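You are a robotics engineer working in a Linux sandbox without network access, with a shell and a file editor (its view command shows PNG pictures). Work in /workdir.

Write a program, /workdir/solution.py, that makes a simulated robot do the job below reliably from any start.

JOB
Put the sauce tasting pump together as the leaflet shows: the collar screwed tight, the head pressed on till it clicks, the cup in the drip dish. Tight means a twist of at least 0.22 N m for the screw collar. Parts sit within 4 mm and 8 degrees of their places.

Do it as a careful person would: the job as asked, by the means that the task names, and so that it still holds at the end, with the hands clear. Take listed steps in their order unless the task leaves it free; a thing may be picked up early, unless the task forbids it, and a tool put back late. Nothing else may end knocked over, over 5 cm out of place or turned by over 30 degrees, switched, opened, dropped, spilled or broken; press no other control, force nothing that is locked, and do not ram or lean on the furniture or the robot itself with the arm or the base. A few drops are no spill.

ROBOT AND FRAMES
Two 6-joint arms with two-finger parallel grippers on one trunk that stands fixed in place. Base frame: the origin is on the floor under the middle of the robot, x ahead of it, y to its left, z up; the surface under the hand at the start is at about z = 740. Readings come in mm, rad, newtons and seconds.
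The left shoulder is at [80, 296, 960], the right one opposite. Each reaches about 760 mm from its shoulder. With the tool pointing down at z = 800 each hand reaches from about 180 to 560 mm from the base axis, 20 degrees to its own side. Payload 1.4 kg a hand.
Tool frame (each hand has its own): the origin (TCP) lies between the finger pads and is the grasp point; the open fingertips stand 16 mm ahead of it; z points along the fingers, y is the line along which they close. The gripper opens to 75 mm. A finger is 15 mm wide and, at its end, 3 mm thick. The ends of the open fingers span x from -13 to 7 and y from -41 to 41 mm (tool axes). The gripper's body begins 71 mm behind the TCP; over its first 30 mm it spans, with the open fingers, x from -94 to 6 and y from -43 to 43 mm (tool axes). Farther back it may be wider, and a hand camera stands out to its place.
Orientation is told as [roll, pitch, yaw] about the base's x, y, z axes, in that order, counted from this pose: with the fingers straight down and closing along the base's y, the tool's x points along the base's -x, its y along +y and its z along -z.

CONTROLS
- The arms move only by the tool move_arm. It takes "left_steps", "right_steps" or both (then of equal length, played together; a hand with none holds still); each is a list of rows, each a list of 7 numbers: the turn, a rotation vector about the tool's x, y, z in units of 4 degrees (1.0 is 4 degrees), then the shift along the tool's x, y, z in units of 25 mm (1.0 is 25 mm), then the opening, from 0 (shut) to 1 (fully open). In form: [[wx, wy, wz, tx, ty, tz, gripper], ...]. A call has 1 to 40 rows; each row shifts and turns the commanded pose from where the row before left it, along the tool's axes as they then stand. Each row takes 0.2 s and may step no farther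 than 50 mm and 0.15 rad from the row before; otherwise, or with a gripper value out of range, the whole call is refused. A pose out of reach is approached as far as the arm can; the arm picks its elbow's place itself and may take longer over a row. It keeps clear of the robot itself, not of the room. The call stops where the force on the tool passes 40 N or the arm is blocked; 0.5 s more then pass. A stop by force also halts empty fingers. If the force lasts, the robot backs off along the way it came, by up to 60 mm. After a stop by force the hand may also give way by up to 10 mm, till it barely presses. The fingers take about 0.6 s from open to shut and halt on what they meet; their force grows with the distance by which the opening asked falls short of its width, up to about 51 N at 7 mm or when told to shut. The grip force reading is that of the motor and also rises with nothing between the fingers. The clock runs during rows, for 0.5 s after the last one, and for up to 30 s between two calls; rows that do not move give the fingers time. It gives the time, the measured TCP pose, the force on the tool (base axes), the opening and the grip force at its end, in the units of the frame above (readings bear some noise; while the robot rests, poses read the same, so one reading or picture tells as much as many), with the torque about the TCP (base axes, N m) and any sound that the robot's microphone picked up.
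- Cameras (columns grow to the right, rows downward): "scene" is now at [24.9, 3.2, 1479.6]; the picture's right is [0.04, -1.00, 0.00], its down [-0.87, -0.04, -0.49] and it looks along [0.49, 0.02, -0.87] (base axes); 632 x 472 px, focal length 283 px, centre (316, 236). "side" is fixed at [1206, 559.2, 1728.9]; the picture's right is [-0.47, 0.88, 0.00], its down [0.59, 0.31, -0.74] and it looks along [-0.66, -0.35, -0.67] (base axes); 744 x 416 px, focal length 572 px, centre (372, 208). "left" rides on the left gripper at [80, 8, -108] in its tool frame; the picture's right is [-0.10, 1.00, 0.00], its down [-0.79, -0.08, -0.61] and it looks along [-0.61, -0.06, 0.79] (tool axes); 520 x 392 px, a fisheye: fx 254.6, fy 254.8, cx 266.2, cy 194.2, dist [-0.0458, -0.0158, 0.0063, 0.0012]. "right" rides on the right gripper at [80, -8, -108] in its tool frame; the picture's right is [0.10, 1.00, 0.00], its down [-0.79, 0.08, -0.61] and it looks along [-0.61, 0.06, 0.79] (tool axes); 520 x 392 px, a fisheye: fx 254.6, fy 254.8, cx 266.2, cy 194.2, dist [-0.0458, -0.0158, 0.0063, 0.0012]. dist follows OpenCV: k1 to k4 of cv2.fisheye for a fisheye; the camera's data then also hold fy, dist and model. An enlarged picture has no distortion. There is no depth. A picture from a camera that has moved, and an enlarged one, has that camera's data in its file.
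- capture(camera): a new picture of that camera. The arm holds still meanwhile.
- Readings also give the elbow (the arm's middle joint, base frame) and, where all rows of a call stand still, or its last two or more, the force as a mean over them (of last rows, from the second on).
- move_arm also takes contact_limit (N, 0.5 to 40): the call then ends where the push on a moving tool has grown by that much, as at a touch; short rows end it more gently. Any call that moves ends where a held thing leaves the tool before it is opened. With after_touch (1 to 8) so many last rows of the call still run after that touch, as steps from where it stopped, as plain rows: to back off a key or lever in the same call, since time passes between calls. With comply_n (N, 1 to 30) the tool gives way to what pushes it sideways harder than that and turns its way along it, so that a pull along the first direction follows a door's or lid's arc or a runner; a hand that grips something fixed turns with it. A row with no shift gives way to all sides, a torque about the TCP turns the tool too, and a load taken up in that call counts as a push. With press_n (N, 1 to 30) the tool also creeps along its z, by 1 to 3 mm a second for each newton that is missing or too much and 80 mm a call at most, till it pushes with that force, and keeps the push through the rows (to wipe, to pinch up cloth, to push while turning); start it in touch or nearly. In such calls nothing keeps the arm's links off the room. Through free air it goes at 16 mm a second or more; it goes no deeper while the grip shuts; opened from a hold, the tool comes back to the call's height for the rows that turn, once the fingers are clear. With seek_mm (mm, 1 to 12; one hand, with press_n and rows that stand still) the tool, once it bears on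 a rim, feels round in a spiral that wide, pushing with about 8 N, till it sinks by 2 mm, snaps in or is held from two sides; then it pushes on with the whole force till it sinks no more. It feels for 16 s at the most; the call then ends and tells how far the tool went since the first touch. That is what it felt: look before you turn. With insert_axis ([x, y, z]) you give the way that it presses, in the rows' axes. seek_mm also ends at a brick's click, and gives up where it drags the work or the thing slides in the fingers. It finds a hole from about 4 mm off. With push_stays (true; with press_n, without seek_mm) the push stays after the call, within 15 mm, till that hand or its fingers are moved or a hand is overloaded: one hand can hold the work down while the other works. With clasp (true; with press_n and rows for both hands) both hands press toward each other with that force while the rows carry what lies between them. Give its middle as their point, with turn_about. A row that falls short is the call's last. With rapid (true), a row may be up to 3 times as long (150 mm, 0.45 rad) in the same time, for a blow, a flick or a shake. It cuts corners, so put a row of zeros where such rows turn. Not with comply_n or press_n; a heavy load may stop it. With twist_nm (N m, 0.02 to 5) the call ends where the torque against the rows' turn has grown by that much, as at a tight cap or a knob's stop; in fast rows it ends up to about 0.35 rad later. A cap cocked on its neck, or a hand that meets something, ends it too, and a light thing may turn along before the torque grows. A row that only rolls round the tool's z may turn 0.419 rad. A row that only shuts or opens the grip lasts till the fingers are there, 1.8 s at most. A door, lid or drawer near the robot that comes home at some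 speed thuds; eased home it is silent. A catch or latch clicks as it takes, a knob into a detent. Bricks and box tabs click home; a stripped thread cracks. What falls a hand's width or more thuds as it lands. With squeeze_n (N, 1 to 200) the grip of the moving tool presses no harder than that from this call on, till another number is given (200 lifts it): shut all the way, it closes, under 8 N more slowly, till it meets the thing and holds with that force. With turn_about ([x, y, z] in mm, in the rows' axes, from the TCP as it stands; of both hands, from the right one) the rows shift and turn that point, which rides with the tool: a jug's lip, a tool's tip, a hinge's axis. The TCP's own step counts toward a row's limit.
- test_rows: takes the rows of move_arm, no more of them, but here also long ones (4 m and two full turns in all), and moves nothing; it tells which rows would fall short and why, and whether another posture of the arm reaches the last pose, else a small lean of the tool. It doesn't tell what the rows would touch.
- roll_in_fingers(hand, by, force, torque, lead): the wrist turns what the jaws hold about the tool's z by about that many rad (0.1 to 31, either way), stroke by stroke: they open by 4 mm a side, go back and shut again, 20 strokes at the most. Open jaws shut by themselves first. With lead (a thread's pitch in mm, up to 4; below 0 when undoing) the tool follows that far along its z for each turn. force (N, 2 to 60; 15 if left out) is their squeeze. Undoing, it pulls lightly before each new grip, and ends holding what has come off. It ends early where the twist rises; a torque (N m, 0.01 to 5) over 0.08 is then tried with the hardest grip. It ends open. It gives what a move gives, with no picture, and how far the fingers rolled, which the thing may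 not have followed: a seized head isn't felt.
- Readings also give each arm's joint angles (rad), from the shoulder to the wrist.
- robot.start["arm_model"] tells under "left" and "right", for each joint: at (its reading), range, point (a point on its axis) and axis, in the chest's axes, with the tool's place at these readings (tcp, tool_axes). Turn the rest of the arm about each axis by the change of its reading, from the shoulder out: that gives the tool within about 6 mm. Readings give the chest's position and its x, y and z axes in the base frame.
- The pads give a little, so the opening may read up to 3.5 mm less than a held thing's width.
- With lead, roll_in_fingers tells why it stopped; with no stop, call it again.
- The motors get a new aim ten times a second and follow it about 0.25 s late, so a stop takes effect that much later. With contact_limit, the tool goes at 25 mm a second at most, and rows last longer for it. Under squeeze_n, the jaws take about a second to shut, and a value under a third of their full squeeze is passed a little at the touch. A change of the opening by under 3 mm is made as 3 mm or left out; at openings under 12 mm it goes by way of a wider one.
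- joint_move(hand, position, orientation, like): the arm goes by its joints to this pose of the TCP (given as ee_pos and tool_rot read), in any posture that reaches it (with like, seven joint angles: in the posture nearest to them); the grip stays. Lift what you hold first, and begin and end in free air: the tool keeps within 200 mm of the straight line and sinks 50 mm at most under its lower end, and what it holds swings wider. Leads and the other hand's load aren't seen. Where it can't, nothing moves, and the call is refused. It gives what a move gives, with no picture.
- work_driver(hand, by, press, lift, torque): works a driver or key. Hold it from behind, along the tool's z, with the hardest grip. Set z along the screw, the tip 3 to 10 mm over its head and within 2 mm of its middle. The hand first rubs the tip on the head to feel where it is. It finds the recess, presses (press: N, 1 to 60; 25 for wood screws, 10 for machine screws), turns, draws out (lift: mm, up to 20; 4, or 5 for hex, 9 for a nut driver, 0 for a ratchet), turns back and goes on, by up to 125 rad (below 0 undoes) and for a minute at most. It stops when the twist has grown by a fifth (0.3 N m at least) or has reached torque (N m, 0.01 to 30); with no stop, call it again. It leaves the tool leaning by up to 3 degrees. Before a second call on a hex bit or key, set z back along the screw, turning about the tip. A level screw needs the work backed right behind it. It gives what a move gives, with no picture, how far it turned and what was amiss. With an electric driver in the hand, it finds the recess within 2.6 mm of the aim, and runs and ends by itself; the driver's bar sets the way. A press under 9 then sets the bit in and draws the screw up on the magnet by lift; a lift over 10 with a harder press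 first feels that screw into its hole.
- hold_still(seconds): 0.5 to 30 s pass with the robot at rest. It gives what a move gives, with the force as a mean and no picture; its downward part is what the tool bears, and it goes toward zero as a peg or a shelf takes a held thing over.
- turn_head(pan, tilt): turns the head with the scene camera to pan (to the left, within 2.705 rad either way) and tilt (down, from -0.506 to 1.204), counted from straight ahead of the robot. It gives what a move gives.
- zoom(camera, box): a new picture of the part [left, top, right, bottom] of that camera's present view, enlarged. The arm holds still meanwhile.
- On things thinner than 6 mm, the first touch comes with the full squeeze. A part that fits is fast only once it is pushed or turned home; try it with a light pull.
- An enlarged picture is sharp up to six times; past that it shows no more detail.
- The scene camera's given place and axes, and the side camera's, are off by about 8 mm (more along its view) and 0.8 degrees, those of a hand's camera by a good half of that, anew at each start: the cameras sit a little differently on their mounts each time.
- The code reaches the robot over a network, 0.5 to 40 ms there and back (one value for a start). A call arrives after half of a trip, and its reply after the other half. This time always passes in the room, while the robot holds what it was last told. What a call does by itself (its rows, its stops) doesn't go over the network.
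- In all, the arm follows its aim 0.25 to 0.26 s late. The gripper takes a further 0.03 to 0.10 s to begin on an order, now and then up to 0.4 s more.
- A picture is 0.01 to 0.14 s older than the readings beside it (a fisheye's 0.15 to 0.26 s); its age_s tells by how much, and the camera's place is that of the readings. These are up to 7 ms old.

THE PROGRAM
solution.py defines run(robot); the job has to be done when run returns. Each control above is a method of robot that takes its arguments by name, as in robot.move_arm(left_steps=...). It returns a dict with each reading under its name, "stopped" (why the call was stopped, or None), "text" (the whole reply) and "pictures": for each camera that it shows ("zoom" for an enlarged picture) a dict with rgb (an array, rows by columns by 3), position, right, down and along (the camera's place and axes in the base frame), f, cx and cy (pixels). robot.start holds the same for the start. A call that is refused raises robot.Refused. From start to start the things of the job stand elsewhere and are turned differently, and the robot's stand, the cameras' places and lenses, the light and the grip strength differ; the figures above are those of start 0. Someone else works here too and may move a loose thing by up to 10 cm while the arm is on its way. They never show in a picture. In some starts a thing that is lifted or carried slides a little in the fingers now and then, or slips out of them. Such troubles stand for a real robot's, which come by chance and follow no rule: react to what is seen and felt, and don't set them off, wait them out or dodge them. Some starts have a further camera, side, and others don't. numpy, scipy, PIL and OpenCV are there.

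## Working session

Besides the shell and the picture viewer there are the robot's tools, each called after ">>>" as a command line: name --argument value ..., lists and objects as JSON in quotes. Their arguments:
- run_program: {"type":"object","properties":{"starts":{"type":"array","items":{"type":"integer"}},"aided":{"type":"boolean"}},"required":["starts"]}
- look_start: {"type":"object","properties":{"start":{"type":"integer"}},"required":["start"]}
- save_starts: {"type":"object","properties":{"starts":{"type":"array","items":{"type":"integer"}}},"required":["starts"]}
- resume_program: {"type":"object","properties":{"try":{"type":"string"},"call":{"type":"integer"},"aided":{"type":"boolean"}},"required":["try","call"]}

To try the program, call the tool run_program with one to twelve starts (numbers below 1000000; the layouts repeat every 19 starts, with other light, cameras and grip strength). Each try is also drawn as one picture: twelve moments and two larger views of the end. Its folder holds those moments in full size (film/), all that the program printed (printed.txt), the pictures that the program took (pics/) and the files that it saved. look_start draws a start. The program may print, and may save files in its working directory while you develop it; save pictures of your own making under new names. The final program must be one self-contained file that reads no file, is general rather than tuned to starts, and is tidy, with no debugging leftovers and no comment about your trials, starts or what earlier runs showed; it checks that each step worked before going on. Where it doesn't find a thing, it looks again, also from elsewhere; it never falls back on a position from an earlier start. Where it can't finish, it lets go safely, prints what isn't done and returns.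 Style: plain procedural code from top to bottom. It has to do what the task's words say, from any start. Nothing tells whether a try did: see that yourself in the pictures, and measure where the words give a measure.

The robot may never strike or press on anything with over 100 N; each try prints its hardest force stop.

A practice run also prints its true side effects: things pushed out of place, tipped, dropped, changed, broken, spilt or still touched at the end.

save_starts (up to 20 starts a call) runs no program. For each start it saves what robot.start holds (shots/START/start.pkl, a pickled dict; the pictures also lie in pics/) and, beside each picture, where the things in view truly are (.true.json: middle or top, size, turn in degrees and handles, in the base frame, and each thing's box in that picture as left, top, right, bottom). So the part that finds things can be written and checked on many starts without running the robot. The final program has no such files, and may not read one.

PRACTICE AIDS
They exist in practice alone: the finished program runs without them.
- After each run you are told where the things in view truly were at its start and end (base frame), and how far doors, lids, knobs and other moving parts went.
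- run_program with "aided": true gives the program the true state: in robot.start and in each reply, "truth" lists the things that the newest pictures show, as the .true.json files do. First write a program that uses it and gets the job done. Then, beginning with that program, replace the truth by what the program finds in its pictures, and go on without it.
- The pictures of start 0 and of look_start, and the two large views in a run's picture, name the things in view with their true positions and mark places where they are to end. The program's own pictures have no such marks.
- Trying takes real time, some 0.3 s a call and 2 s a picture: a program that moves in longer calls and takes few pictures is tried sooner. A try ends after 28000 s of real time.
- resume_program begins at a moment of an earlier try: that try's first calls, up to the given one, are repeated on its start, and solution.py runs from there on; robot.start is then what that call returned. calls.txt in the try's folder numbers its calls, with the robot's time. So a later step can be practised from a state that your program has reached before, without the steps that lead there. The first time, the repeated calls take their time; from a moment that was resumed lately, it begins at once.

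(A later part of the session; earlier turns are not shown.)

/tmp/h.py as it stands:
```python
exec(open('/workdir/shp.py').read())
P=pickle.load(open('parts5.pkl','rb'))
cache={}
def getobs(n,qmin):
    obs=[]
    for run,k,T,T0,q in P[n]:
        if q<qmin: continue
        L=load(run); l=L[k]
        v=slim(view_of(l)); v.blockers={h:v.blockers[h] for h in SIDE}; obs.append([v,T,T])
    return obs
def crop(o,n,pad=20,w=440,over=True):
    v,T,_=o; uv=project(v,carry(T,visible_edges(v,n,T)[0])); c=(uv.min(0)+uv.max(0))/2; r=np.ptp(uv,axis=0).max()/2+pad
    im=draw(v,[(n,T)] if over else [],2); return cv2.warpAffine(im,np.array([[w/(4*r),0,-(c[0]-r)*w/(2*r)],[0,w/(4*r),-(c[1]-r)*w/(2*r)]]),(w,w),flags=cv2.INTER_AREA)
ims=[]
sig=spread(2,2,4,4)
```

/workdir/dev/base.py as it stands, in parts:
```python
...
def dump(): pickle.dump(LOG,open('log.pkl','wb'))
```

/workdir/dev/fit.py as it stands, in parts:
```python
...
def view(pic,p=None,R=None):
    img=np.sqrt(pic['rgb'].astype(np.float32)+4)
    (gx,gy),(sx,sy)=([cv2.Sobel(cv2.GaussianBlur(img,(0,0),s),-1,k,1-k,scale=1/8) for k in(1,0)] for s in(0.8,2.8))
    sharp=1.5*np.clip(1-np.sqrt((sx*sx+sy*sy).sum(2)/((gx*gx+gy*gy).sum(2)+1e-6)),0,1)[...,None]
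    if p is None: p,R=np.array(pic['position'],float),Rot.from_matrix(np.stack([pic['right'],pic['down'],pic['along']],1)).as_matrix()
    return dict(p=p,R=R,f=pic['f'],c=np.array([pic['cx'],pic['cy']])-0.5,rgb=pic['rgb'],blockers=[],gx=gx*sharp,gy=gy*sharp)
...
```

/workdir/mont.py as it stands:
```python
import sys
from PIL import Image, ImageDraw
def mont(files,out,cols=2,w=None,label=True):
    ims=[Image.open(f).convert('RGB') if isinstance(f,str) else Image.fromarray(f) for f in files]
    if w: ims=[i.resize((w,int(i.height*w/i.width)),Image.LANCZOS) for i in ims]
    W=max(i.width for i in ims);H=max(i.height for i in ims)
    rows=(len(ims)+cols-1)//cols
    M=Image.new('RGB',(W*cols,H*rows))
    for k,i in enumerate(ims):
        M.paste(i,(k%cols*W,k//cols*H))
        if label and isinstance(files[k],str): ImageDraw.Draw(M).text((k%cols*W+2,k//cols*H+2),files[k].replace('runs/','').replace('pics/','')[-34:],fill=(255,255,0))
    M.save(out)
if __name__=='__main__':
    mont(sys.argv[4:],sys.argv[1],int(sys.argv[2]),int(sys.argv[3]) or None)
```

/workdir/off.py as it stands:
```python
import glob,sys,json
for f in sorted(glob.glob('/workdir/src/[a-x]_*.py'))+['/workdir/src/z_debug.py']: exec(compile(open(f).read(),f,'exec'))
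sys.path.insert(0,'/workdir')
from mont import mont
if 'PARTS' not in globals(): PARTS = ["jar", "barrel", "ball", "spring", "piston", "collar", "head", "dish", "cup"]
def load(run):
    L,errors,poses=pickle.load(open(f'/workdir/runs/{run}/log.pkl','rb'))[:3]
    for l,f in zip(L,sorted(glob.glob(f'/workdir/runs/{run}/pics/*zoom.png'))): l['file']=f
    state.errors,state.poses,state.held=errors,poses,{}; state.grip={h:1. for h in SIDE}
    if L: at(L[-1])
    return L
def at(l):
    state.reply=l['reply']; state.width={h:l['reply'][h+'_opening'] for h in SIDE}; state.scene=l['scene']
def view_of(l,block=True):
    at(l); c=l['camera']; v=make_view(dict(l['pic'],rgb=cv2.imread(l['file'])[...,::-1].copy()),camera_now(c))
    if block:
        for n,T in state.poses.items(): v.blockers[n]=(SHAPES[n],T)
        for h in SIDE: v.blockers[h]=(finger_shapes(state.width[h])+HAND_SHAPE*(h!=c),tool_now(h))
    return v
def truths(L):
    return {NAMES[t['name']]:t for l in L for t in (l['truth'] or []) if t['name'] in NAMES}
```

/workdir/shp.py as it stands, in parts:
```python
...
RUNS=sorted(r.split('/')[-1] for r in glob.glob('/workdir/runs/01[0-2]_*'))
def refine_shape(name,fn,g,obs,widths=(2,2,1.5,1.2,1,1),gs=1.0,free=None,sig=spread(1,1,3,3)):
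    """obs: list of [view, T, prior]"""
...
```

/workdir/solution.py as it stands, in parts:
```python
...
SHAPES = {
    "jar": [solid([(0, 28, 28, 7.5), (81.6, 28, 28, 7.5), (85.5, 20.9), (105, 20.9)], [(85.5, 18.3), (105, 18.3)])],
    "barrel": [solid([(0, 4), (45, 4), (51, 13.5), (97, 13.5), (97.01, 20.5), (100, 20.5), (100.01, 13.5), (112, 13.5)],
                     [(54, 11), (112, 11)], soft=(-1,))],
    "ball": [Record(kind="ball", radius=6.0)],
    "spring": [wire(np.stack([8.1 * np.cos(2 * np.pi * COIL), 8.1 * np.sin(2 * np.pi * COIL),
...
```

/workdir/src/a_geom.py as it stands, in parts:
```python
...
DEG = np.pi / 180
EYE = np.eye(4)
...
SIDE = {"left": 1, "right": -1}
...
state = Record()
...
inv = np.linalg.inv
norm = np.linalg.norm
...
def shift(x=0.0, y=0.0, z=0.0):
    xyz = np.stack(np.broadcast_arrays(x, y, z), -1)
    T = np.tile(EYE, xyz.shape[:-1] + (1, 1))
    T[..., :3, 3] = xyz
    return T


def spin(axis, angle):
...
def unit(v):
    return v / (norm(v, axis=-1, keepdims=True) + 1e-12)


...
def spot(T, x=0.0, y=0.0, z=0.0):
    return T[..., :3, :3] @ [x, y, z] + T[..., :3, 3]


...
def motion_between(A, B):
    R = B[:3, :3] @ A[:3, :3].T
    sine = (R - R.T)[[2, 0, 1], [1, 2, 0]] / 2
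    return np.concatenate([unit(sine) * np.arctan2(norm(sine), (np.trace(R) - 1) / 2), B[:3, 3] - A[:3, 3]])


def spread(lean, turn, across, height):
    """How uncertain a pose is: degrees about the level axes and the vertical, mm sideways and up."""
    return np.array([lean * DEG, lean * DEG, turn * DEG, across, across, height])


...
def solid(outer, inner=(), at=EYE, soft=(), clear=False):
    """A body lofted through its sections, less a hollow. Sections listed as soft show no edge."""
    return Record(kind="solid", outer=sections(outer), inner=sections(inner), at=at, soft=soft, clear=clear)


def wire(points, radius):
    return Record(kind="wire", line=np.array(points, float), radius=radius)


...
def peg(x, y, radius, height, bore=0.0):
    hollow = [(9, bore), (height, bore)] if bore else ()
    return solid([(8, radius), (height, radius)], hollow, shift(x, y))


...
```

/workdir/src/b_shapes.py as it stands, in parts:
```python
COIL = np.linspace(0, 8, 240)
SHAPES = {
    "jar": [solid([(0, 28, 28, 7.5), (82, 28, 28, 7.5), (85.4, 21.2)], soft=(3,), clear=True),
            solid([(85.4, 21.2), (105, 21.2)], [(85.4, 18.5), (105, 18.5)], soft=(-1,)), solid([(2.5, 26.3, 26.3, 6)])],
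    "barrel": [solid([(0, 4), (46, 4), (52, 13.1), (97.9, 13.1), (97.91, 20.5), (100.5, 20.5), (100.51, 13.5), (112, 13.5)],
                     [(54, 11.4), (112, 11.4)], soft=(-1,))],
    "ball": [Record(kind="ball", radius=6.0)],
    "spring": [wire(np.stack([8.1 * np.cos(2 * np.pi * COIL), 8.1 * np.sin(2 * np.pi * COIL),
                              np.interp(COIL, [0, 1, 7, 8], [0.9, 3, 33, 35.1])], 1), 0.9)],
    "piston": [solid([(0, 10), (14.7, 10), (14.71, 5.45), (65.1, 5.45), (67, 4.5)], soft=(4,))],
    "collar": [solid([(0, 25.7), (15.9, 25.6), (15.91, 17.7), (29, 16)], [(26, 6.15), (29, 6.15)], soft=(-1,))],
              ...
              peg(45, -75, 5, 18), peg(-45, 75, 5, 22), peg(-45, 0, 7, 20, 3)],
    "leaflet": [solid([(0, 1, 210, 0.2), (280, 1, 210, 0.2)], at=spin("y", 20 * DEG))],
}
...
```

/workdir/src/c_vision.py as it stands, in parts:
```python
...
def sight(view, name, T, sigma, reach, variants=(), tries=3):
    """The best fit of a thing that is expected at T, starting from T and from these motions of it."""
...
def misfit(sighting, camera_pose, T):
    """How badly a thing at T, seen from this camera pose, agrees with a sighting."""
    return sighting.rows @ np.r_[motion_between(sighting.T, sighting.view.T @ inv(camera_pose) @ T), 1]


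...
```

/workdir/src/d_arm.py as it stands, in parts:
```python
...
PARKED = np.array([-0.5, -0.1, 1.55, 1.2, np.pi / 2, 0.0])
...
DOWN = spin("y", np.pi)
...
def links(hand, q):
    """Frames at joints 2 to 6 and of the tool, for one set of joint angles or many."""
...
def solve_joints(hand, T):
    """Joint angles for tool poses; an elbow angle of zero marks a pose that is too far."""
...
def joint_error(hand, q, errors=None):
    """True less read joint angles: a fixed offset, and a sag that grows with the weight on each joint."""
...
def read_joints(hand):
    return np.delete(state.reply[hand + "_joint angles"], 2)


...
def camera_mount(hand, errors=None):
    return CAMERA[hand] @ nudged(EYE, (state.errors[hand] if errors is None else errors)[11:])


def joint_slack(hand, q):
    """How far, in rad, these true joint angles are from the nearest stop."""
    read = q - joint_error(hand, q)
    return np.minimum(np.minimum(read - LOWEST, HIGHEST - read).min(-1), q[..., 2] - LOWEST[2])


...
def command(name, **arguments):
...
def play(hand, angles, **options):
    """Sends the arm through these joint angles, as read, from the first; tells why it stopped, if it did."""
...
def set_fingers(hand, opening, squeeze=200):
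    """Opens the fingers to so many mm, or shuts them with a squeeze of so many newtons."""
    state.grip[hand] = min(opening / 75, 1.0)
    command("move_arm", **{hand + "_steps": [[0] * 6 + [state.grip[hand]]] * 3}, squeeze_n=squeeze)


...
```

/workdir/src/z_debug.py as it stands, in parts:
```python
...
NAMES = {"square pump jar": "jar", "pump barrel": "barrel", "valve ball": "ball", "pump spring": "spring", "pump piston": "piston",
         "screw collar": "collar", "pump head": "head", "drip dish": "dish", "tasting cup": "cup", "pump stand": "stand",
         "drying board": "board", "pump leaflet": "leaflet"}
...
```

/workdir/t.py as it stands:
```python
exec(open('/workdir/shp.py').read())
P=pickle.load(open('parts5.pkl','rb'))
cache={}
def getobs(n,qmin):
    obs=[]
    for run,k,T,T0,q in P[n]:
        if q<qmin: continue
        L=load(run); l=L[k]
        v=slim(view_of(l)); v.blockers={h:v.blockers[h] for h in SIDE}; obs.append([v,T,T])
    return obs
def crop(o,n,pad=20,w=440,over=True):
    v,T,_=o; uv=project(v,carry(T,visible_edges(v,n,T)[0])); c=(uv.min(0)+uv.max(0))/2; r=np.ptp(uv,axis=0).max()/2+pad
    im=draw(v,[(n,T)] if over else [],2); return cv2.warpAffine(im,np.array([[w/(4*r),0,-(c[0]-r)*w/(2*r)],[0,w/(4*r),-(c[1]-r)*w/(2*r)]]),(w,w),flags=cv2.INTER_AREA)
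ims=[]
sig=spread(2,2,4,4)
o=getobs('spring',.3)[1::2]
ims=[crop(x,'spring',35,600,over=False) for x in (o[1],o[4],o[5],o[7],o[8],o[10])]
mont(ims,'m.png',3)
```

View /workdir/m.png

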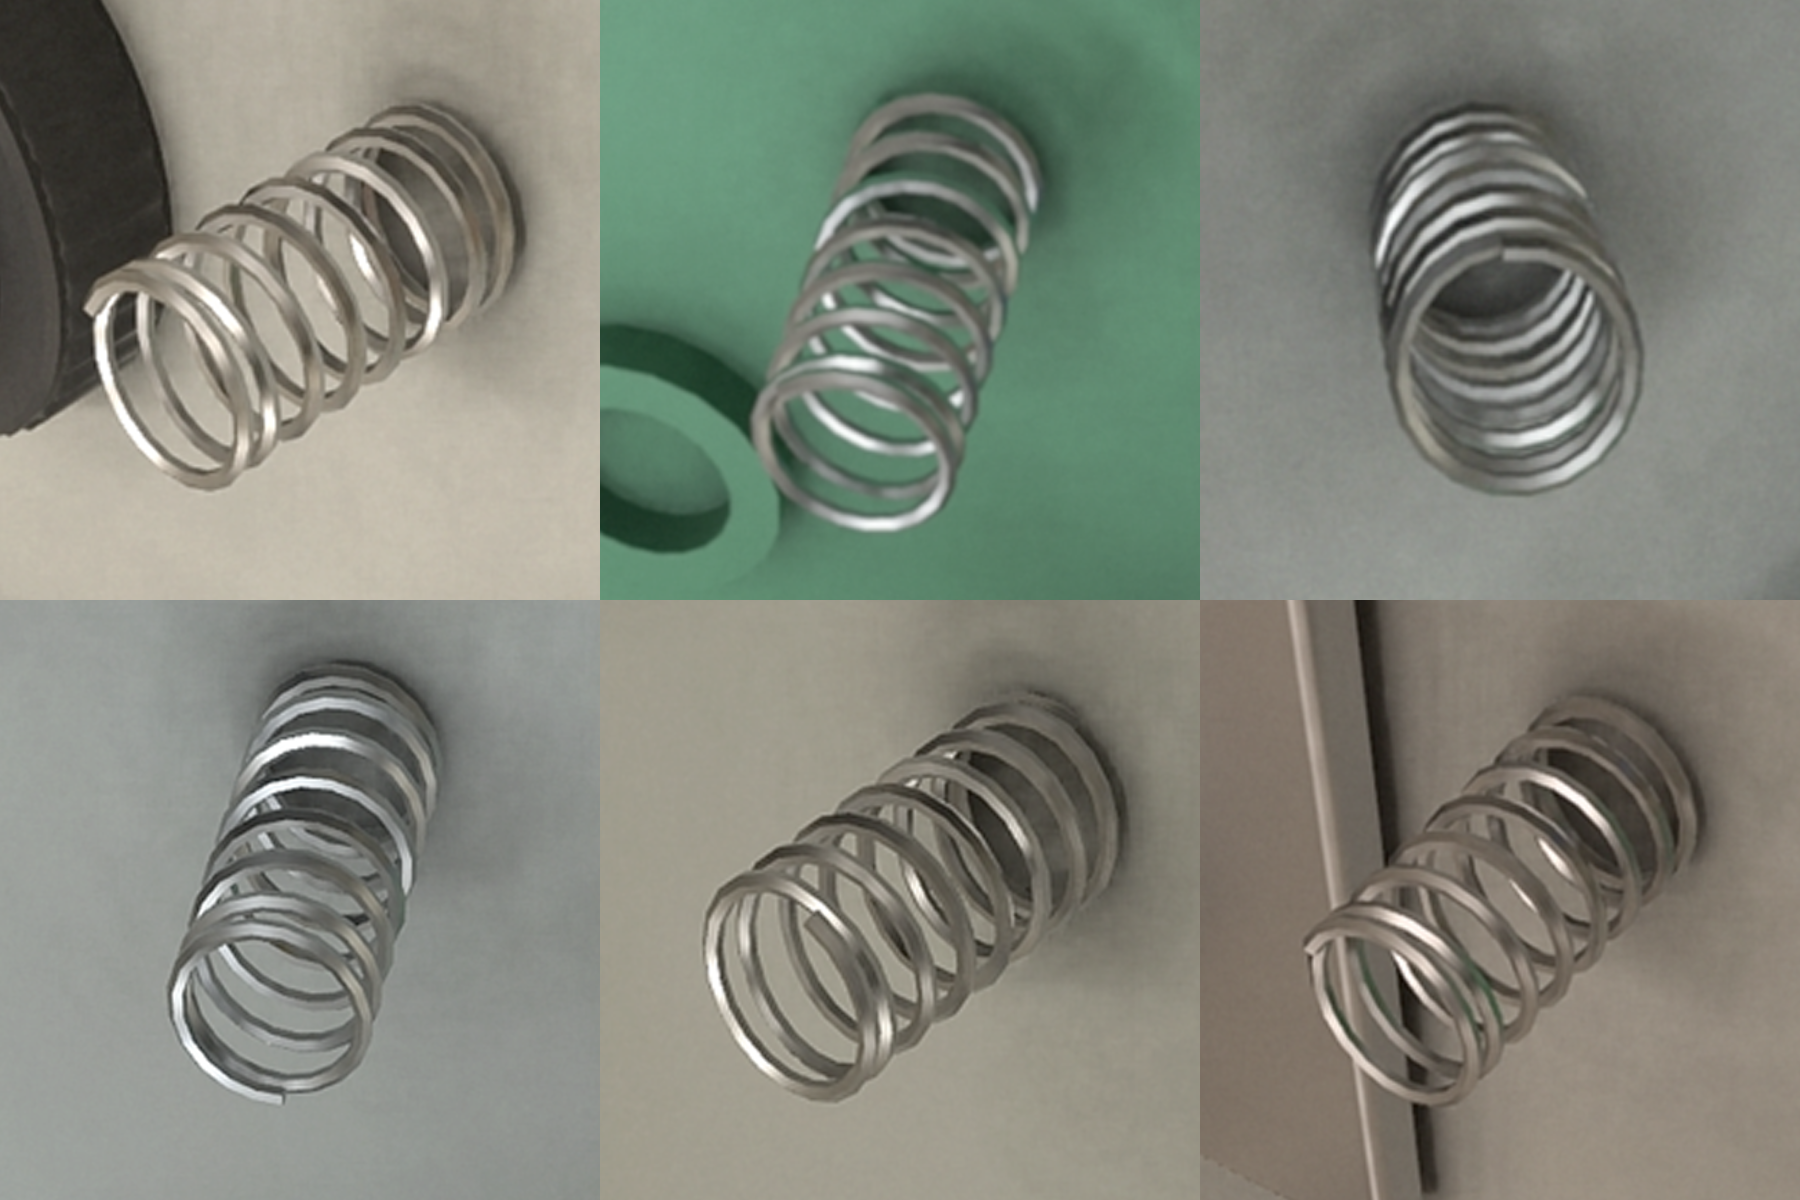

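```bash
cd /workdir; cat /tmp/h.py > t.py; cat >> t.py <<'E'
o=getobs('spring',.3)[1::2]; T0=[x[3] for x in P['spring'] if x[4]>.3][1::2]
for x,(run,k,*_) in zip(o,[x for x in P['spring'] if x[4]>.3][1::2]):
    L=load(run); x[0]=view_of(L[k],False)
def helix(n,hand,e,p,r=8.2,w=.8):
    t=np.linspace(0,n,int(16*n)+1); return [wire(np.stack([r*np.cos(2*np.pi*t),hand*r*np.sin(2*np.pi*t),np.interp(t,[0,e,n-e,n],[w,w+p*e,36-w-p*e,36-w])],1),w)]
best=(0,)
for n,hand,e,p in [(8,1,1,1.6),(8,1,.75,1.6),(7.5,1,.75,1.6),(8,-1,1,1.6),(7,1,.75,1.6)]:
    SHAPES['spring']=helix(n,hand,e,p); ss=[]
    for (v,T,_),t0 in zip(o,T0):
        T=shift(*spot(T)-spot(t0))@t0; ray=spot(T)-spot(v.T)
        ss.append(sight(v,'spring',T,spread(1,60,4,4),8,[np.r_[0,0,a*DEG,ray*b] for a in range(0,360,30) for b in(-.04,0,.04)],8))
    q=np.mean([s.quality for s in ss]); print(n,hand,e,round(p,1),round(q,3),np.round([motion_between(t0,s.T)[2]/DEG for t0,s in zip(T0,ss)]))
    if q>best[0]: best=(q,n,hand,e,p,ss)
_,n,hand,e,p,ss=best
o=[[s.view,s.T,s.T] for s in ss]
refine_shape('spring',lambda g:helix(n,hand,*g),[e,p,8.2,.8],o,sig=spread(2,30,3,3),gs=.3)
ims+=[crop(x,'spring') for x in o[0:8]]
mont(ims,'m.png',4)
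E
time python3 t.py
```

```text
8 1 1 1.6 0.554 [-107.   -4.   -3.    6.    4.   24.   -9.    4.   -5.   -2.  -10.]
8 1 0.75 1.6 0.503 [-68.  22.   1.  16. -60.  48.  41.  -8. -34.  24.  46.]
7.5 1 0.75 1.6 0.552 [ 74.  81.  65.  74.  90. 106.  75.  77.  73.  79.  78.]
8 -1 1 1.6 0.461 [  62.   85.   94.  -55.  -55.   78.  126. -102.  -48.   54.  129.]
7 1 0.75 1.6 0.482 [ -69. -101.   -8. -109.  -78.  -92.  -76.  -93. -110.  -63. -105.]
spring 0.559 [1.03 1.73 8.3  0.75]
real	0m18.282s
user	0m17.476s
sys	0m0.306s
```

View /workdir/m.png

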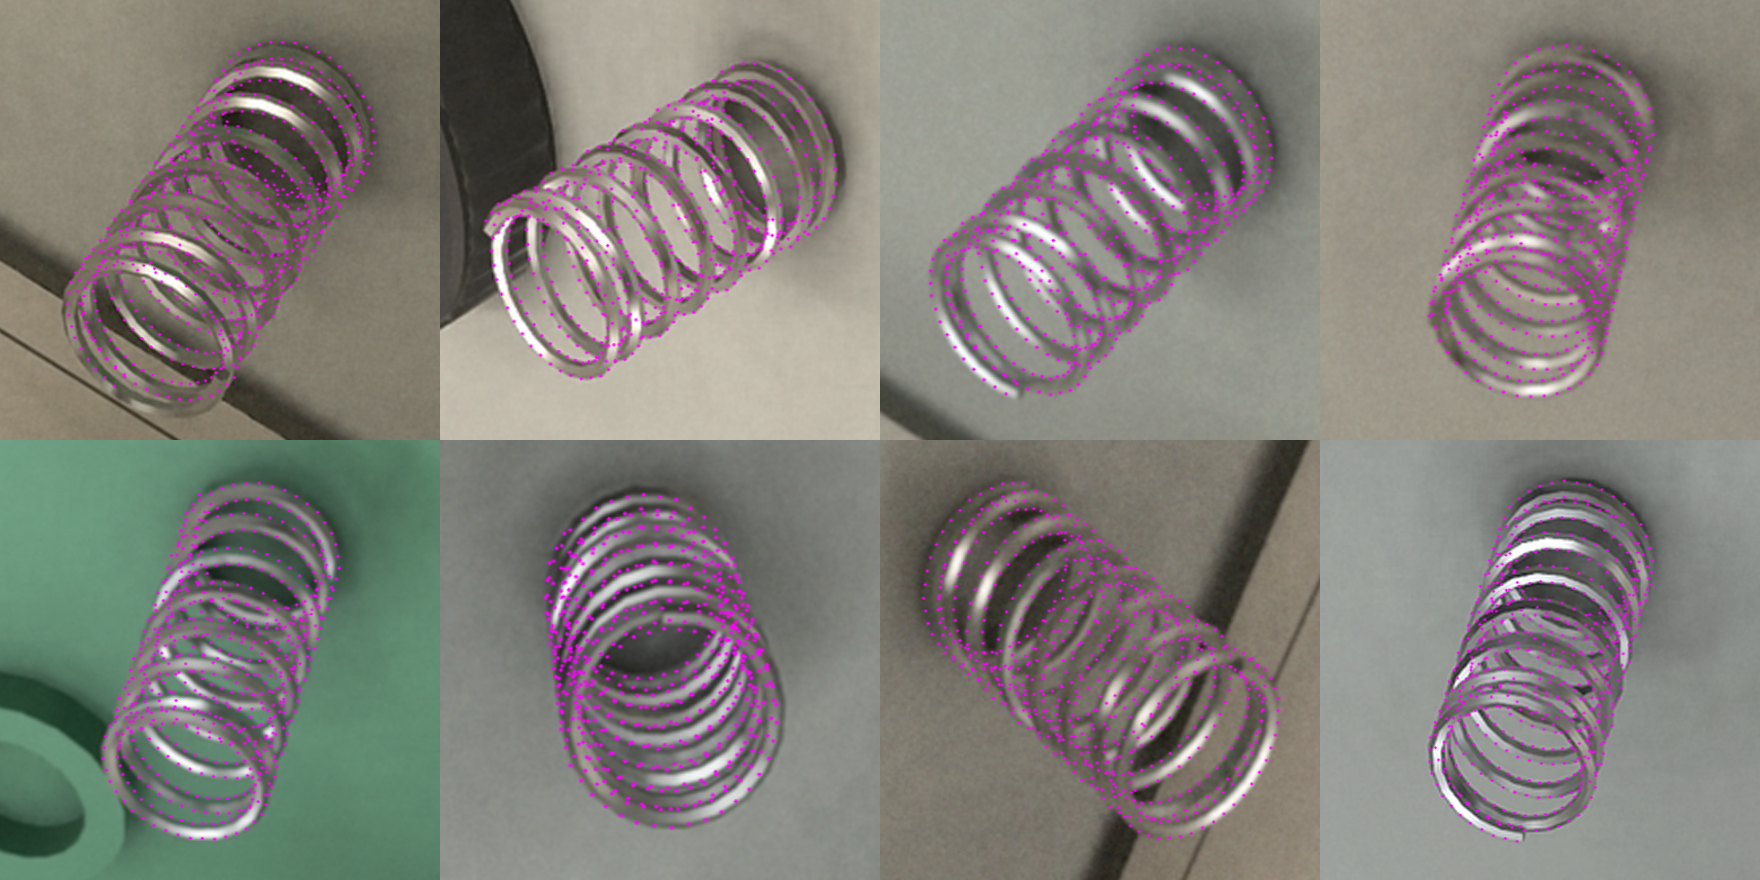

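```bash
cd /workdir; cat > /tmp/ed.py <<'E'
p='/workdir/src/b_shapes.py'; s=open(p).read()
def rep(a,b,t):
    global s
    i=s.index(a); j=s.index(b); s=s[:i]+t+s[j:]
rep('COIL =','SHAPES = {','COIL = np.linspace(0, 8, 129)\n')
rep('    "jar"','    "barrel"','''    "jar": [solid([(0, 28, 28, 8), (82.2, 28, 28, 8), (85.5, 21.25)], soft=(1, 3), clear=True),
            solid([(85.5, 21.25), (105, 21.25)], [(85.5, 18.55), (105, 18.55)], soft=(-1,)),
            solid([(0, 26.6, 26.6, 9.8)])],
''')
rep('    "spring": [wire','    "piston"','''    "spring": [wire(np.stack([8.25 * np.cos(2 * np.pi * COIL), 8.25 * np.sin(2 * np.pi * COIL),
                              np.interp(COIL, [0, 1, 7, 8], [0.8, 2.5, 33.5, 35.2])], 1), 0.77)],
''')
rep('    "dish"','    "stand"','''    "dish": [solid([(0, 28.7, 25, 2.5), (16, 30, 26, 4.3)], [(3.2, 26.5, 22.3, 1), (16, 27.9, 23.7, 3.5)])],
    "cup": [solid([(0, 15.6), (34.5, 21.2), (34.51, 22.2), (36, 22.2)], [(1, 14.8), (36, 20.9)], soft=(2, 3))],
''')
rep('    "board"','    "leaflet"','''    "board": [solid([(0, 85, 115, 2.7), (8, 85, 115, 2.7)]), peg(45, 75, 11, 54, 4), peg(45, 0, 14, 14.5, 9.5),
              peg(45, -75, 5, 22), peg(-45, 75, 5, 22), peg(-45, 0, 7, 16, 3.2)],
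''')
open(p,'w').write(s)
E
python3 /tmp/ed.py; cat > t.py <<'E'
exec(open('/workdir/shp.py').read())
P=pickle.load(open('parts5.pkl','rb')); out={}
for run in RUNS:
    L=load(run); out[run]=[]
    for n in P:
        for r,k,T,T0,q in P[n]:
            if r!=run or q<.3 or n in('spring',): continue
            l=L[k]; v=view_of(l); v.blockers={h:v.blockers[h] for h in SIDE}
            s=sight(v,n,T,spread(2,3,6,6),3); s.view=Record(T=v.T)
            t=[t for t in l['truth'] if NAMES.get(t['name'])==n][0]
            out[run].append((l['camera'],read_joints(l['camera']),s,t))
    print(run,' '.join(f"{s.name[:3]}{s.quality:.2f}" for _,_,s,_ in out[run]))
pickle.dump(out,open('parts6.pkl','wb'))
E
time python3 t.py
```

```text
010_start0 bar0.77 bar0.79 bal0.54 bal0.68 pis0.79 pis0.87 hea0.90 hea0.77 boa0.75 boa0.60 jar0.76 jar0.77 col0.82 col0.69 dis0.82 dis0.61 cup0.83 cup0.67
010_start4 bar0.76 bar0.82 bal0.66 bal0.70 pis0.80 pis0.90 hea0.77 hea0.70 boa0.79 boa0.71 jar0.75 jar0.80 col0.81 col0.71 dis0.84 dis0.63 cup0.77 cup0.49
011_start20 bar0.83 bar0.80 bal0.46 bal0.70 pis0.76 pis0.72 hea0.78 hea0.76 boa0.67 boa0.65 jar0.77 jar0.70 col0.79 col0.52 dis0.81 dis0.64 cup0.76 cup0.62
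011_start21 bal0.49 bal0.62 pis0.66 pis0.78 hea0.86 hea0.58 boa0.58 boa0.43 jar0.75 jar0.73 col0.76 col0.67 dis0.87 dis0.73 cup0.79 cup0.53
011_start22 bar0.73 bar0.64 bal0.49 bal0.47 pis0.77 pis0.79 hea0.80 hea0.67 boa0.70 boa0.65 jar0.72 jar0.72 col0.50 col0.47 dis0.86 dis0.54 cup0.83 cup0.60
011_start24 bar0.70 bar0.76 bal0.66 bal0.73 pis0.67 pis0.84 hea0.78 hea0.79 boa0.75 boa0.63 jar0.83 jar0.73 col0.80 col0.69 dis0.68 dis0.73 cup0.82 cup0.55
011_start25 bar0.77 bar0.72 bal0.38 bal0.50 pis0.76 pis0.78 hea0.66 hea0.78 boa0.60 boa0.51 jar0.75 jar0.68 col0.79 col0.65 dis0.82 dis0.51 cup0.75 cup0.57
011_start26 bar0.77 bar0.85 bal0.52 bal0.57 pis0.79 pis0.90 hea0.78 hea0.79 boa0.77 boa0.62 jar0.78 jar0.74 col0.82 col0.70 dis0.87 dis0.61 cup0.85 cup0.62
011_start27 bar0.88 bar0.77 bal0.53 bal0.50 pis0.90 pis0.87 hea0.80 hea0.78 boa0.79 boa0.72 jar0.76 jar0.62 col0.80 col0.63 dis0.82 dis0.45 cup0.65 cup0.53
011_start28 bar0.75 bar0.74 bal0.52 bal0.73 pis0.68 pis0.86 hea0.77 hea0.46 boa0.66 boa0.58 jar0.81 jar0.74 col0.83 col0.66 dis0.85 dis0.51 cup0.70 cup0.47
011_start29 bal0.60 bal0.60 pis0.90 pis0.87 hea0.44 hea0.29 boa0.76 boa0.64 jar0.79 jar0.73 col0.86 col0.61 dis0.80 dis0.55 cup0.71 cup0.64
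real	0m23.130s
user	0m21.949s
sys	0m0.129s
```

```bash
cd /workdir; cat > t.py <<'E'
exec(open('/workdir/shp.py').read())
C=pickle.load(open('cal5.pkl','rb')); P=pickle.load(open('parts6.pkl','rb'))
def loads(h,q):
    e=np.zeros(17); e[6:11]=1; return joint_error(h,q,e)
def centre(n): return {'ball':(0,0,0),'head':(28.3,0,16),'board':(0,0,27),'barrel':(0,0,56),'piston':(0,0,33.5),'jar':(0,0,52.5),'collar':(0,0,14.5),'dish':(0,0,8),'cup':(0,0,18)}[n]
D={}
for run in RUNS:
    S,F,T,errors,t=C[run]
    for h in SIDE:
        ss=[(r,s) for a,r,s in S if a==h]; ps=[(r,s,t) for a,r,s,t in P[run] if a==h and s.quality>.5]
        Q=np.array([x[0] for x in ss+ps])
        D[run,h]=dict(Q=Q,Ld=loads(h,Q),ff=[s for a,s in F if a==h],T=T,seen=[inv(s.view.T)@s.T@shift(-30,0,15) for _,s in ss],
            pts=np.array([spot(inv(s.view.T)@s.T,*centre(s.name)) for _,s,_ in ps]),tp=np.array([t['centre'] for _,_,t in ps]),names=[s.name for _,s,_ in ps])
def res(x,d,h,mean,size,detail=False):
    e=mean+x*size; Q=d['Q']; q=Q+e[:6]+d['Ld']*np.r_[0,e[6:11]]+np.tanh(d['Ld']/.08)*np.r_[0,0,0,e[17:20]]+(Q-Q.mean(0))*e[20:26]
    cams=links(h,q)[-1]@camera_mount(h,e[:17]); n=len(d['seen'])
    a=np.array([motion_between(s,inv(c)@d['T']@shift(-30,0,15)) for s,c in zip(d['seen'],cams)])
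    p=np.einsum('nij,nj->ni',inv(cams[n:])[:,:3,:3],d['tp'])+inv(cams[n:])[:,:3,3]-d['pts']; u=unit(d['pts']); dep=(p*u).sum(1); lat=p-dep[:,None]*u
    if detail: return a,lat,dep
    return np.concatenate([x,*[0.3*misfit(s,camera_mount(h,e[:17]),EYE) for s in d['ff']],(a/[.4*DEG,.4*DEG,.2*DEG,.5,.5,1.]).ravel(),lat.ravel()/.7,dep/3])
for label,size in (('sag',np.r_[[.035]*6,[.004,.004,.01,.01,.01],[.006]*3,3,3,7,[1e-9]*9]),('play',np.r_[[.035]*6,[.004,.004,.01,.01,.01],[.006]*3,3,3,7,[.005]*3,[1e-9]*6]),('gain',np.r_[[.035]*6,[.004,.004,.01,.01,.01],[.006]*3,3,3,7,[.005]*3,[.01]*6])):
    mean=np.zeros(26); mean[6:11]=np.array([.1,.1,.8,.8,.8])*DEG; E=[]; cost=[]; A=[];Lt=[];Dp={}
    for (run,h),d in D.items():
        b=least_squares(res,np.zeros(26),args=(d,h,mean,size),loss='soft_l1',f_scale=2,max_nfev=15); E.append(mean+b.x*size); cost.append(b.cost)
        a,lat,dep=res(b.x,d,h,mean,size,True); A+=list(a); Lt+=list(norm(lat,axis=1))
        for n,x in zip(d['names'],dep): Dp.setdefault(n,[]).append(x)
    E=np.array(E)/np.r_[[DEG]*14,1,1,1,[DEG]*3,[.01]*6]; A=np.array(A)/[DEG,DEG,DEG,1,1,1]
    print(label,np.mean(cost).round(1),'stand',A.mean(0),A.std(0),'lat',np.median(Lt).round(2),np.max(Lt).round(1)); print('  mean',E.mean(0)); print('  std ',E.std(0)); print('  ',{n:(round(np.median(x),1),round(np.std(x),1)) for n,x in Dp.items()})
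E
time python3 t.py
```

```text
sag 90.1 stand [-0.07  0.06  0.03 -0.19  0.1  -0.5 ] [0.34 0.35 0.24 1.12 1.   1.06] lat 1.82 12.3
  mean [-0.11 -1.09  0.31  0.19  0.01 -0.08  0.06 -0.04  0.86  0.61  0.8   0.1  -0.15  0.01 -1.37 -0.64  1.02  0.    0.   -0.    0.    0.    0.    0.    0.   -0.  ]
  std  [0.64 2.18 1.93 2.06 1.32 1.74 0.12 0.16 0.34 1.5  0.06 0.34 0.38 0.18 3.17 2.11 4.89 0.   0.   0.   0.   0.   0.   0.   0.   0.  ]
   {'barrel': (np.float64(4.6), np.float64(2.5)), 'ball': (np.float64(-1.7), np.float64(2.0)), 'piston': (np.float64(2.4), np.float64(2.9)), 'head': (np.float64(3.1), np.float64(3.6)), 'board': (np.float64(1.4), np.float64(4.4)), 'jar': (np.float64(1.2), np.float64(1.6)), 'collar': (np.float64(3.2), np.float64(1.6)), 'dish': (np.float64(1.2), np.float64(2.1)), 'cup': (np.float64(3.5), np.float64(1.5))}
play 85.2 stand [-0.07  0.06  0.02 -0.18  0.11 -0.47] [0.35 0.34 0.24 1.   1.02 1.02] lat 1.82 11.6
  mean [-0.12 -1.09  0.34  0.2  -0.02 -0.11  0.06 -0.04  0.77  0.58  0.8   0.1  -0.15  0.01 -1.36 -0.65  0.92  0.03  0.02 -0.   -0.    0.    0.    0.    0.    0.  ]
  std  [0.63 2.11 1.81 1.98 1.32 1.73 0.12 0.16 0.29 0.96 0.04 0.32 0.39 0.18 3.22 2.06 5.01 0.11 0.38 0.14 0.   0.   0.   0.   0.   0.  ]
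   {'barrel': (np.float64(4.6), np.float64(2.5)), 'ball': (np.float64(-1.6), np.float64(2.0)), 'piston': (np.float64(2.3), np.float64(2.7)), 'head': (np.float64(3.2), np.float64(3.5)), 'board': (np.float64(1.4), np.float64(4.2)), 'jar': (np.float64(1.1), np.float64(1.7)), 'collar': (np.float64(3.2), np.float64(1.6)), 'dish': (np.float64(1.4), np.float64(2.2)), 'cup': (np.float64(3.5), np.float64(1.5))}
gain 56.5 stand [-0.1   0.04  0.02 -0.08  0.01 -0.54] [0.3  0.33 0.25 0.6  0.79 0.91] lat 1.33 5.9
  mean [-0.03 -1.22 -0.43  0.58  0.01 -0.22  0.1   0.05  0.49  0.81  0.8   0.09 -0.15  0.01 -1.37 -0.66  0.94  0.03  0.11 -0.01 -0.69 -0.16  0.16 -0.47 -0.16  0.01]
  std  [0.57 1.9  2.11 2.11 1.34 1.73 0.06 0.12 0.32 0.31 0.04 0.29 0.4  0.18 3.14 2.09 4.92 0.09 0.17 0.13 1.54 0.98 0.65 0.8  0.48 0.36]
   {'barrel': (np.float64(4.4), np.float64(2.2)), 'ball': (np.float64(-1.1), np.float64(1.6)), 'piston': (np.float64(2.8), np.float64(2.2)), 'head': (np.float64(3.1), np.float64(3.3)), 'board': (np.float64(1.7), np.float64(4.2)), 'jar': (np.float64(0.6), np.float64(1.8)), 'collar': (np.float64(2.5), np.float64(2.1)), 'dish': (np.float64(0.8), np.float64(2.6)), 'cup': (np.float64(3.3), np.float64(2.0))}
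real	0m15.007s
user	0m14.660s
sys	0m0.076s
```

```bash
cd /workdir; python3 - <<'E'
s=open('t.py').read()
s=s.replace("D[run,h]=dict(","allq=np.array([PARKED]+[np.delete(l['reply'][h+'_joint angles'],2) for l in LL]); dirs=np.zeros_like(allq)\n        for i in range(1,len(allq)): dq=allq[i]-allq[i-1]; dirs[i]=np.clip(dirs[i-1]+dq/.01,-1,1)\n        D[run,h]=dict(dirs=dirs[cdist(Q,allq).argmin(1)],")
s=s.replace("S,F,T,errors,t=C[run]","S,F,T,errors,t=C[run]; LL=load(run)")
s=s.replace("+(Q-Q.mean(0))*e[20:26]","+(Q-Q.mean(0))*e[20:26]+d['dirs']*e[26:32]+np.sin(2*Q)*e[32:38]+np.cos(2*Q)*e[38:44]")
a=s.index("for label,size in"); b=s.index("    mean=np.zeros")
s=s[:a]+"base=np.r_[[.035]*6,[.003,.003,.007,.007,.007],[.006]*3,3,3,7,[.002]*3]; Z=[1e-9]*6\nfor label,size in (('dir',np.r_[base,Z,[.008]*6,Z,Z]),('dir+gain',np.r_[base,[.01]*6,[.008]*6,Z,Z]),('dir+sin',np.r_[base,Z,[.008]*6,[.008]*12])):\n"+s[b:]
s=s.replace("np.zeros(26)","np.zeros(44)").replace("[.01]*6]; A","[.01]*6,[DEG]*18]; A").replace("; print('  ',{n:(round(np.median(x),1),round(np.std(x),1)) for n,x in Dp.items()})","")
open('t.py','w').write(s)
E
time python3 t.py
```

```text
dir 74.6 stand [-0.05  0.08  0.02 -0.14  0.07 -0.49] [0.34 0.39 0.21 0.97 0.78 1.02] lat 1.5 13.0
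  mean [-0.08 -0.94  0.15  0.33  0.01 -0.1   0.05 -0.04  0.7   0.88  0.79  0.07 -0.14  0.01 -1.39 -0.66  0.81  0.04 -0.02 -0.01 -0.   -0.   -0.   -0.    0.   -0.   -0.1  -0.02
  0.01 -0.04 -0.01 -0.    0.    0.   -0.   -0.   -0.   -0.    0.    0.   -0.   -0.    0.   -0.  ]
  std  [0.61 1.91 1.65 1.95 1.29 1.76 0.1  0.11 0.27 0.68 0.03 0.34 0.41 0.18 3.24 2.06 4.95 0.07 0.31 0.03 0.   0.   0.   0.   0.   0.   0.07 0.08 0.09 0.09 0.19 0.14 0.
 0.   0.   0.   0.   0.   0.   0.   0.   0.   0.   0.  ]
dir+gain 47.8 stand [-0.11  0.04  0.03 -0.05  0.01 -0.51] [0.31 0.34 0.24 0.49 0.58 0.91] lat 1.01 5.1
  mean [-0.02 -1.   -0.41  0.63  0.03 -0.15  0.09  0.02  0.55  0.86  0.79  0.03 -0.12  0.01 -1.44 -0.74  0.83  0.03  0.02 -0.01 -0.54 -0.    0.23 -0.22 -0.39  0.07 -0.12 -0.03
 -0.02 -0.05 -0.06  0.    0.    0.   -0.    0.    0.    0.   -0.   -0.   -0.    0.    0.    0.  ]
  std  [0.57 1.79 1.88 2.03 1.35 1.78 0.07 0.1  0.24 0.15 0.02 0.29 0.41 0.18 3.13 2.06 4.87 0.06 0.09 0.02 1.51 0.9  0.63 0.75 0.45 0.48 0.05 0.09 0.09 0.1  0.1  0.14 0.
 0.   0.   0.   0.   0.   0.   0.   0.   0.   0.   0.  ]
dir+sin 40.8 stand [-0.12  0.05  0.02 -0.06 -0.01 -0.46] [0.31 0.35 0.19 0.42 0.45 0.96] lat 0.86 4.3
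  mean [ 0.11 -0.79 -0.32  0.58  0.03 -0.14  0.05  0.    0.69  0.8   0.79  0.07 -0.15  0.01 -1.36 -0.68  0.91 -0.01  0.01 -0.01 -0.    0.    0.   -0.    0.   -0.   -0.12 -0.02
 -0.02 -0.05 -0.04  0.   -0.24  0.04 -0.07  0.05  0.1   0.09 -0.12 -0.02 -0.02  0.05 -0.02 -0.01]
  std  [0.55 2.12 1.78 1.94 1.35 1.78 0.11 0.1  0.21 0.17 0.01 0.27 0.44 0.17 3.14 2.04 4.91 0.05 0.05 0.01 0.   0.   0.   0.   0.   0.   0.05 0.13 0.12 0.12 0.08 0.12 0.5
 0.3  0.21 0.29 0.31 0.31 0.28 0.46 0.25 0.2  0.3  0.19]
real	0m26.918s
user	0m50.521s
sys	0m0.075s
```

```bash
cd /workdir; python3 - <<'E'
s=open('t.py').read()
s=s.replace("np.sin(2*Q)","np.sin(K*Q)").replace("np.cos(2*Q)","np.cos(K*Q)")
a=s.index("for label,size in"); b=s.index("    mean=np.zeros")
s=s[:a]+"for K,amp in ((1,.016),(1,.03),(2,.008),(2,.014),(3,.005),(3,.009),(4,.006),(6,.005)):\n    label=(K,amp); size=np.r_[base,Z,[.002]*6,[amp]*12]\n"+s[b:]
s=s.replace("cost.append(b.cost)","cost.append(b.cost+.5*np.linalg.slogdet(b.jac.T@b.jac+1e-3*np.eye(44))[1])").replace("print('  mean',E.mean(0)); print('  std ',E.std(0))","print('  std ',E.std(0)[32:])").replace("[.1,.1,.8,.8,.8])*DEG;","[.05,.05,.7,.8,.8])*DEG; mean[26]=-.002;").replace("dep/3]","(dep-2)/3]")
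open('t.py','w').write(s)
E
time OMP_NUM_THREADS=1 python3 t.py
```

```text
(1, 0.016) 95.9 stand [-0.1   0.04  0.02 -0.07 -0.02 -0.33] [0.3  0.32 0.21 0.41 0.43 0.82] lat 0.84 4.3
  std  [1.02 0.55 0.42 0.59 0.57 0.53 0.54 1.05 0.42 0.52 0.38 0.29]
(1, 0.03) 100.9 stand [-0.11  0.06  0.03 -0.06 -0.02 -0.33] [0.31 0.33 0.21 0.41 0.43 0.87] lat 0.81 4.2
  std  [1.04 0.88 0.61 0.76 0.82 0.61 0.67 1.47 0.51 0.73 0.47 0.4 ]
(2, 0.008) 98.0 stand [-0.1   0.05  0.02 -0.06 -0.02 -0.32] [0.31 0.35 0.2  0.43 0.42 0.88] lat 0.82 4.3
  std  [0.51 0.32 0.2  0.26 0.3  0.33 0.29 0.44 0.23 0.19 0.31 0.18]
(2, 0.014) 101.6 stand [-0.11  0.05  0.03 -0.07 -0.02 -0.31] [0.32 0.35 0.2  0.41 0.41 0.88] lat 0.85 4.1
  std  [0.52 0.55 0.23 0.34 0.36 0.38 0.32 0.56 0.31 0.24 0.41 0.21]
(3, 0.005) 100.4 stand [-0.1   0.03  0.02 -0.04 -0.01 -0.32] [0.32 0.36 0.19 0.4  0.43 0.91] lat 0.84 6.0
  std  [0.34 0.19 0.14 0.16 0.17 0.18 0.24 0.26 0.12 0.14 0.18 0.15]
(3, 0.009) 103.8 stand [-0.1   0.03  0.02 -0.04 -0.02 -0.31] [0.32 0.36 0.19 0.38 0.4  0.91] lat 0.77 5.9
  std  [0.35 0.29 0.19 0.2  0.22 0.24 0.25 0.35 0.14 0.18 0.26 0.18]
(4, 0.006) 105.8 stand [-0.11  0.02  0.02 -0.03  0.01 -0.3 ] [0.32 0.34 0.22 0.39 0.43 0.98] lat 0.87 5.8
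  std  [0.31 0.17 0.1  0.18 0.17 0.27 0.18 0.24 0.12 0.12 0.15 0.28]
(6, 0.005) 113.2 stand [-0.08  0.04  0.01 -0.07  0.02 -0.3 ] [0.31 0.35 0.2  0.52 0.49 0.91] lat 0.86 12.4
  std  [0.21 0.11 0.1  0.11 0.19 0.18 0.17 0.1  0.08 0.12 0.22 0.11]
real	1m12.484s
user	1m9.382s
sys	0m0.103s
```

```bash
cd /workdir; cat > t.py <<'E'
exec(open('/workdir/off.py').read())
state.errors={h:np.zeros(17) for h in SIDE}
az,th=np.meshgrid(np.arange(-180,180,5)*DEG,np.arange(0,91,2)*DEG,indexing='ij')
for x in (391,441,491):
  for y in (-100,0,100):
    row=[]
    for z in (790,830,860,890,920,960):
        T=shift(x,y,z)@spin('z',az)@spin('y',-th)@DOWN
        ok=joint_slack('left',solve_joints('left',T))>.05
        row.append((int(th[ok].min()/DEG+.5),int(ok[:,15].sum()*5),int(ok[:,25].sum()*5)))
    print(x,y,row)
t=json.load(open('truth19.json')); print(type(t), str(t)[:300])
E
python3 t.py
```

```text
391 -100 [(0, 185, 175), (0, 175, 165), (0, 165, 165), (14, 155, 155), (18, 140, 155), (22, 115, 145)]
391 0 [(0, 210, 190), (0, 210, 190), (0, 210, 190), (0, 200, 180), (0, 190, 170), (0, 170, 160)]
391 100 [(0, 210, 185), (0, 210, 185), (0, 210, 185), (0, 210, 185), (0, 210, 185), (0, 190, 170)]
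441 -100 [(16, 145, 155), (18, 135, 150), (20, 125, 145), (22, 110, 140), (24, 90, 135), (28, 55, 125)]
441 0 [(0, 215, 190), (0, 205, 180), (0, 195, 175), (0, 180, 170), (0, 165, 160), (14, 145, 155)]
441 100 [(0, 210, 190), (0, 210, 190), (0, 210, 190), (0, 210, 180), (0, 200, 180), (0, 170, 165)]
491 -100 [(24, 90, 130), (26, 80, 130), (28, 60, 125), (30, 30, 120), (32, 0, 110), (36, 0, 100)]
491 0 [(0, 175, 165), (0, 170, 165), (0, 160, 165), (16, 145, 155), (18, 135, 155), (22, 105, 145)]
491 100 [(0, 215, 195), (0, 215, 185), (0, 205, 175), (0, 185, 175), (0, 175, 165), (12, 155, 155)]
<class 'dict'> {'0': {'square pump jar': {'name': 'square pump jar', 'centre': [346.0, -279.0, 792.0], 'size': [56.0, 56.0, 105.0], 'yaw': 164.0, 'tilt': 0, 'foot_top_z': [740.0, 845.0], 'box': [5, 140, 47, 189]}, 'pump barrel': {'name': 'pump barrel', 'centre': [432.0, 206.0, 761.0], 'size': [41.0, 41.0, 112.0], 
```

```bash
cd /workdir; wc -l runs/00*/printed.txt; ls dev; head -50 runs/009_start0/printed.txt | cut -c1-220; tail -5 runs/010_start0/calls.txt | cut -c1-300
```

```text
   15 runs/001_start0/printed.txt
   32 runs/003_start0/printed.txt
   81 runs/004_start0/printed.txt
   54 runs/005_start0/printed.txt
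   54 runs/005_start14/printed.txt
   11 runs/006_start18/printed.txt
    2 runs/006_start4/printed.txt
    0 runs/007_start11/printed.txt
    0 runs/007_start4/printed.txt
   21 runs/008_start0/printed.txt
   21 runs/008_start11/printed.txt
   21 runs/008_start14/printed.txt
   21 runs/008_start4/printed.txt
   21 runs/008_start7/printed.txt
   21 runs/008_start9/printed.txt
   10 runs/009_start0/printed.txt
   10 runs/009_start4/printed.txt
  395 total
base.py
e1.py
e2.py
e3.py
e4.py
e5.py
err2.py
errmodel.py
fing.py
fit.py
kin.py
lib.py
shapes.py
shp1.py
shp2.py
standfit.py
Traceback (most recent call last):
  File "solution.py", line 862, in run
    state.tag = "cal"; t0 = time.time(); calibrate()
                                         ~~~~~~~~~^^
  File "solution.py", line 784, in calibrate
    look_from(hand, middle, (x, s * y, -1), 260 if count else 300, 30 if count else 55)
    ~~~~~~~~~^^^^^^^^^^^^^^^^^^^^^^^^^^^^^^^^^^^^^^^^^^^^^^^^^^^^^^^^^^^^^^^^^^^^^^^^^^
  File "solution.py", line 745, in look_from
    raise Trouble(f"the {hand} camera cannot get a view")
<run_path>.Trouble: the left camera cannot get a view
137 198.6 s zoom
138 201.7 s move_arm
139 202.7 s hold_still
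140 202.7 s zoom
141 206.0 s move_arm
```

```bash
cd /workdir; cat > src/y_lag.py <<'E'
PARTS=[]
def run(robot):
    state.robot, state.reply, state.poses, state.held = robot, robot.start, {}, {}
    state.errors = {h: np.zeros(17) for h in SIDE}; state.grip = {h: 1.0 for h in SIDE}; state.width = {h: 75.0 for h in SIDE}
    h="right"; c=read_joints(h); out=[]
    def go(q,n=1,tag=""):
        nonlocal c
        play(h,np.linspace(c,q,n+1)); c=q
        out.append((tag,c,read_joints(h),state.reply[h+"_ee_pos"],state.reply[h+"_contact_force"],state.reply[h+"_wrist_torque"],state.reply[h+"_tool_rot"]))
    T=shift(440,0,900)@spin("z",40*DEG)@spin("y",-25*DEG)@DOWN
    q0=solve_joints(h,T); go(q0,15,"a")
    for d in np.r_[np.arange(0,1.21,.15),np.arange(1.05,-1.21,-.15),np.arange(-1.05,.61,.15)]: go(q0+d*DEG*np.array([1,1,-1,1,1,1]),1,"all")
    for k in range(3):
        command("hold_still",seconds=3); go(c,1,"wait")
    for d in (2,0,-2,0,5,0,-5,0): go(q0+d*DEG*np.array([1,1,-1,1,1,1]),1,"step")
    T=shift(330,-120,800)@spin("z",30*DEG)@DOWN
    go(solve_joints(h,T),12,"b"); set_fingers(h,10); f0=state.reply[h+"_contact_force"][2]
    z=800
    while z>725:
        z-=1.5; go(solve_joints(h,shift(z=z-800)@T),1,"down")
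        if z<790 and state.reply[h+"_contact_force"][2]-out[-8][4][2]>14: break
    for k in range(14):
        z+=1.5; go(solve_joints(h,shift(z=z-800)@T),1,"up")
    go(solve_joints(h,shift(z=60)@T),5,"b")
    pickle.dump(out,open("lag.pkl","wb"))
E
cd src; cat a_geom.py b_shapes.py c_vision.py d_arm.py z_debug.py y_lag.py > ../solution.py
```

```text
(no output)
```

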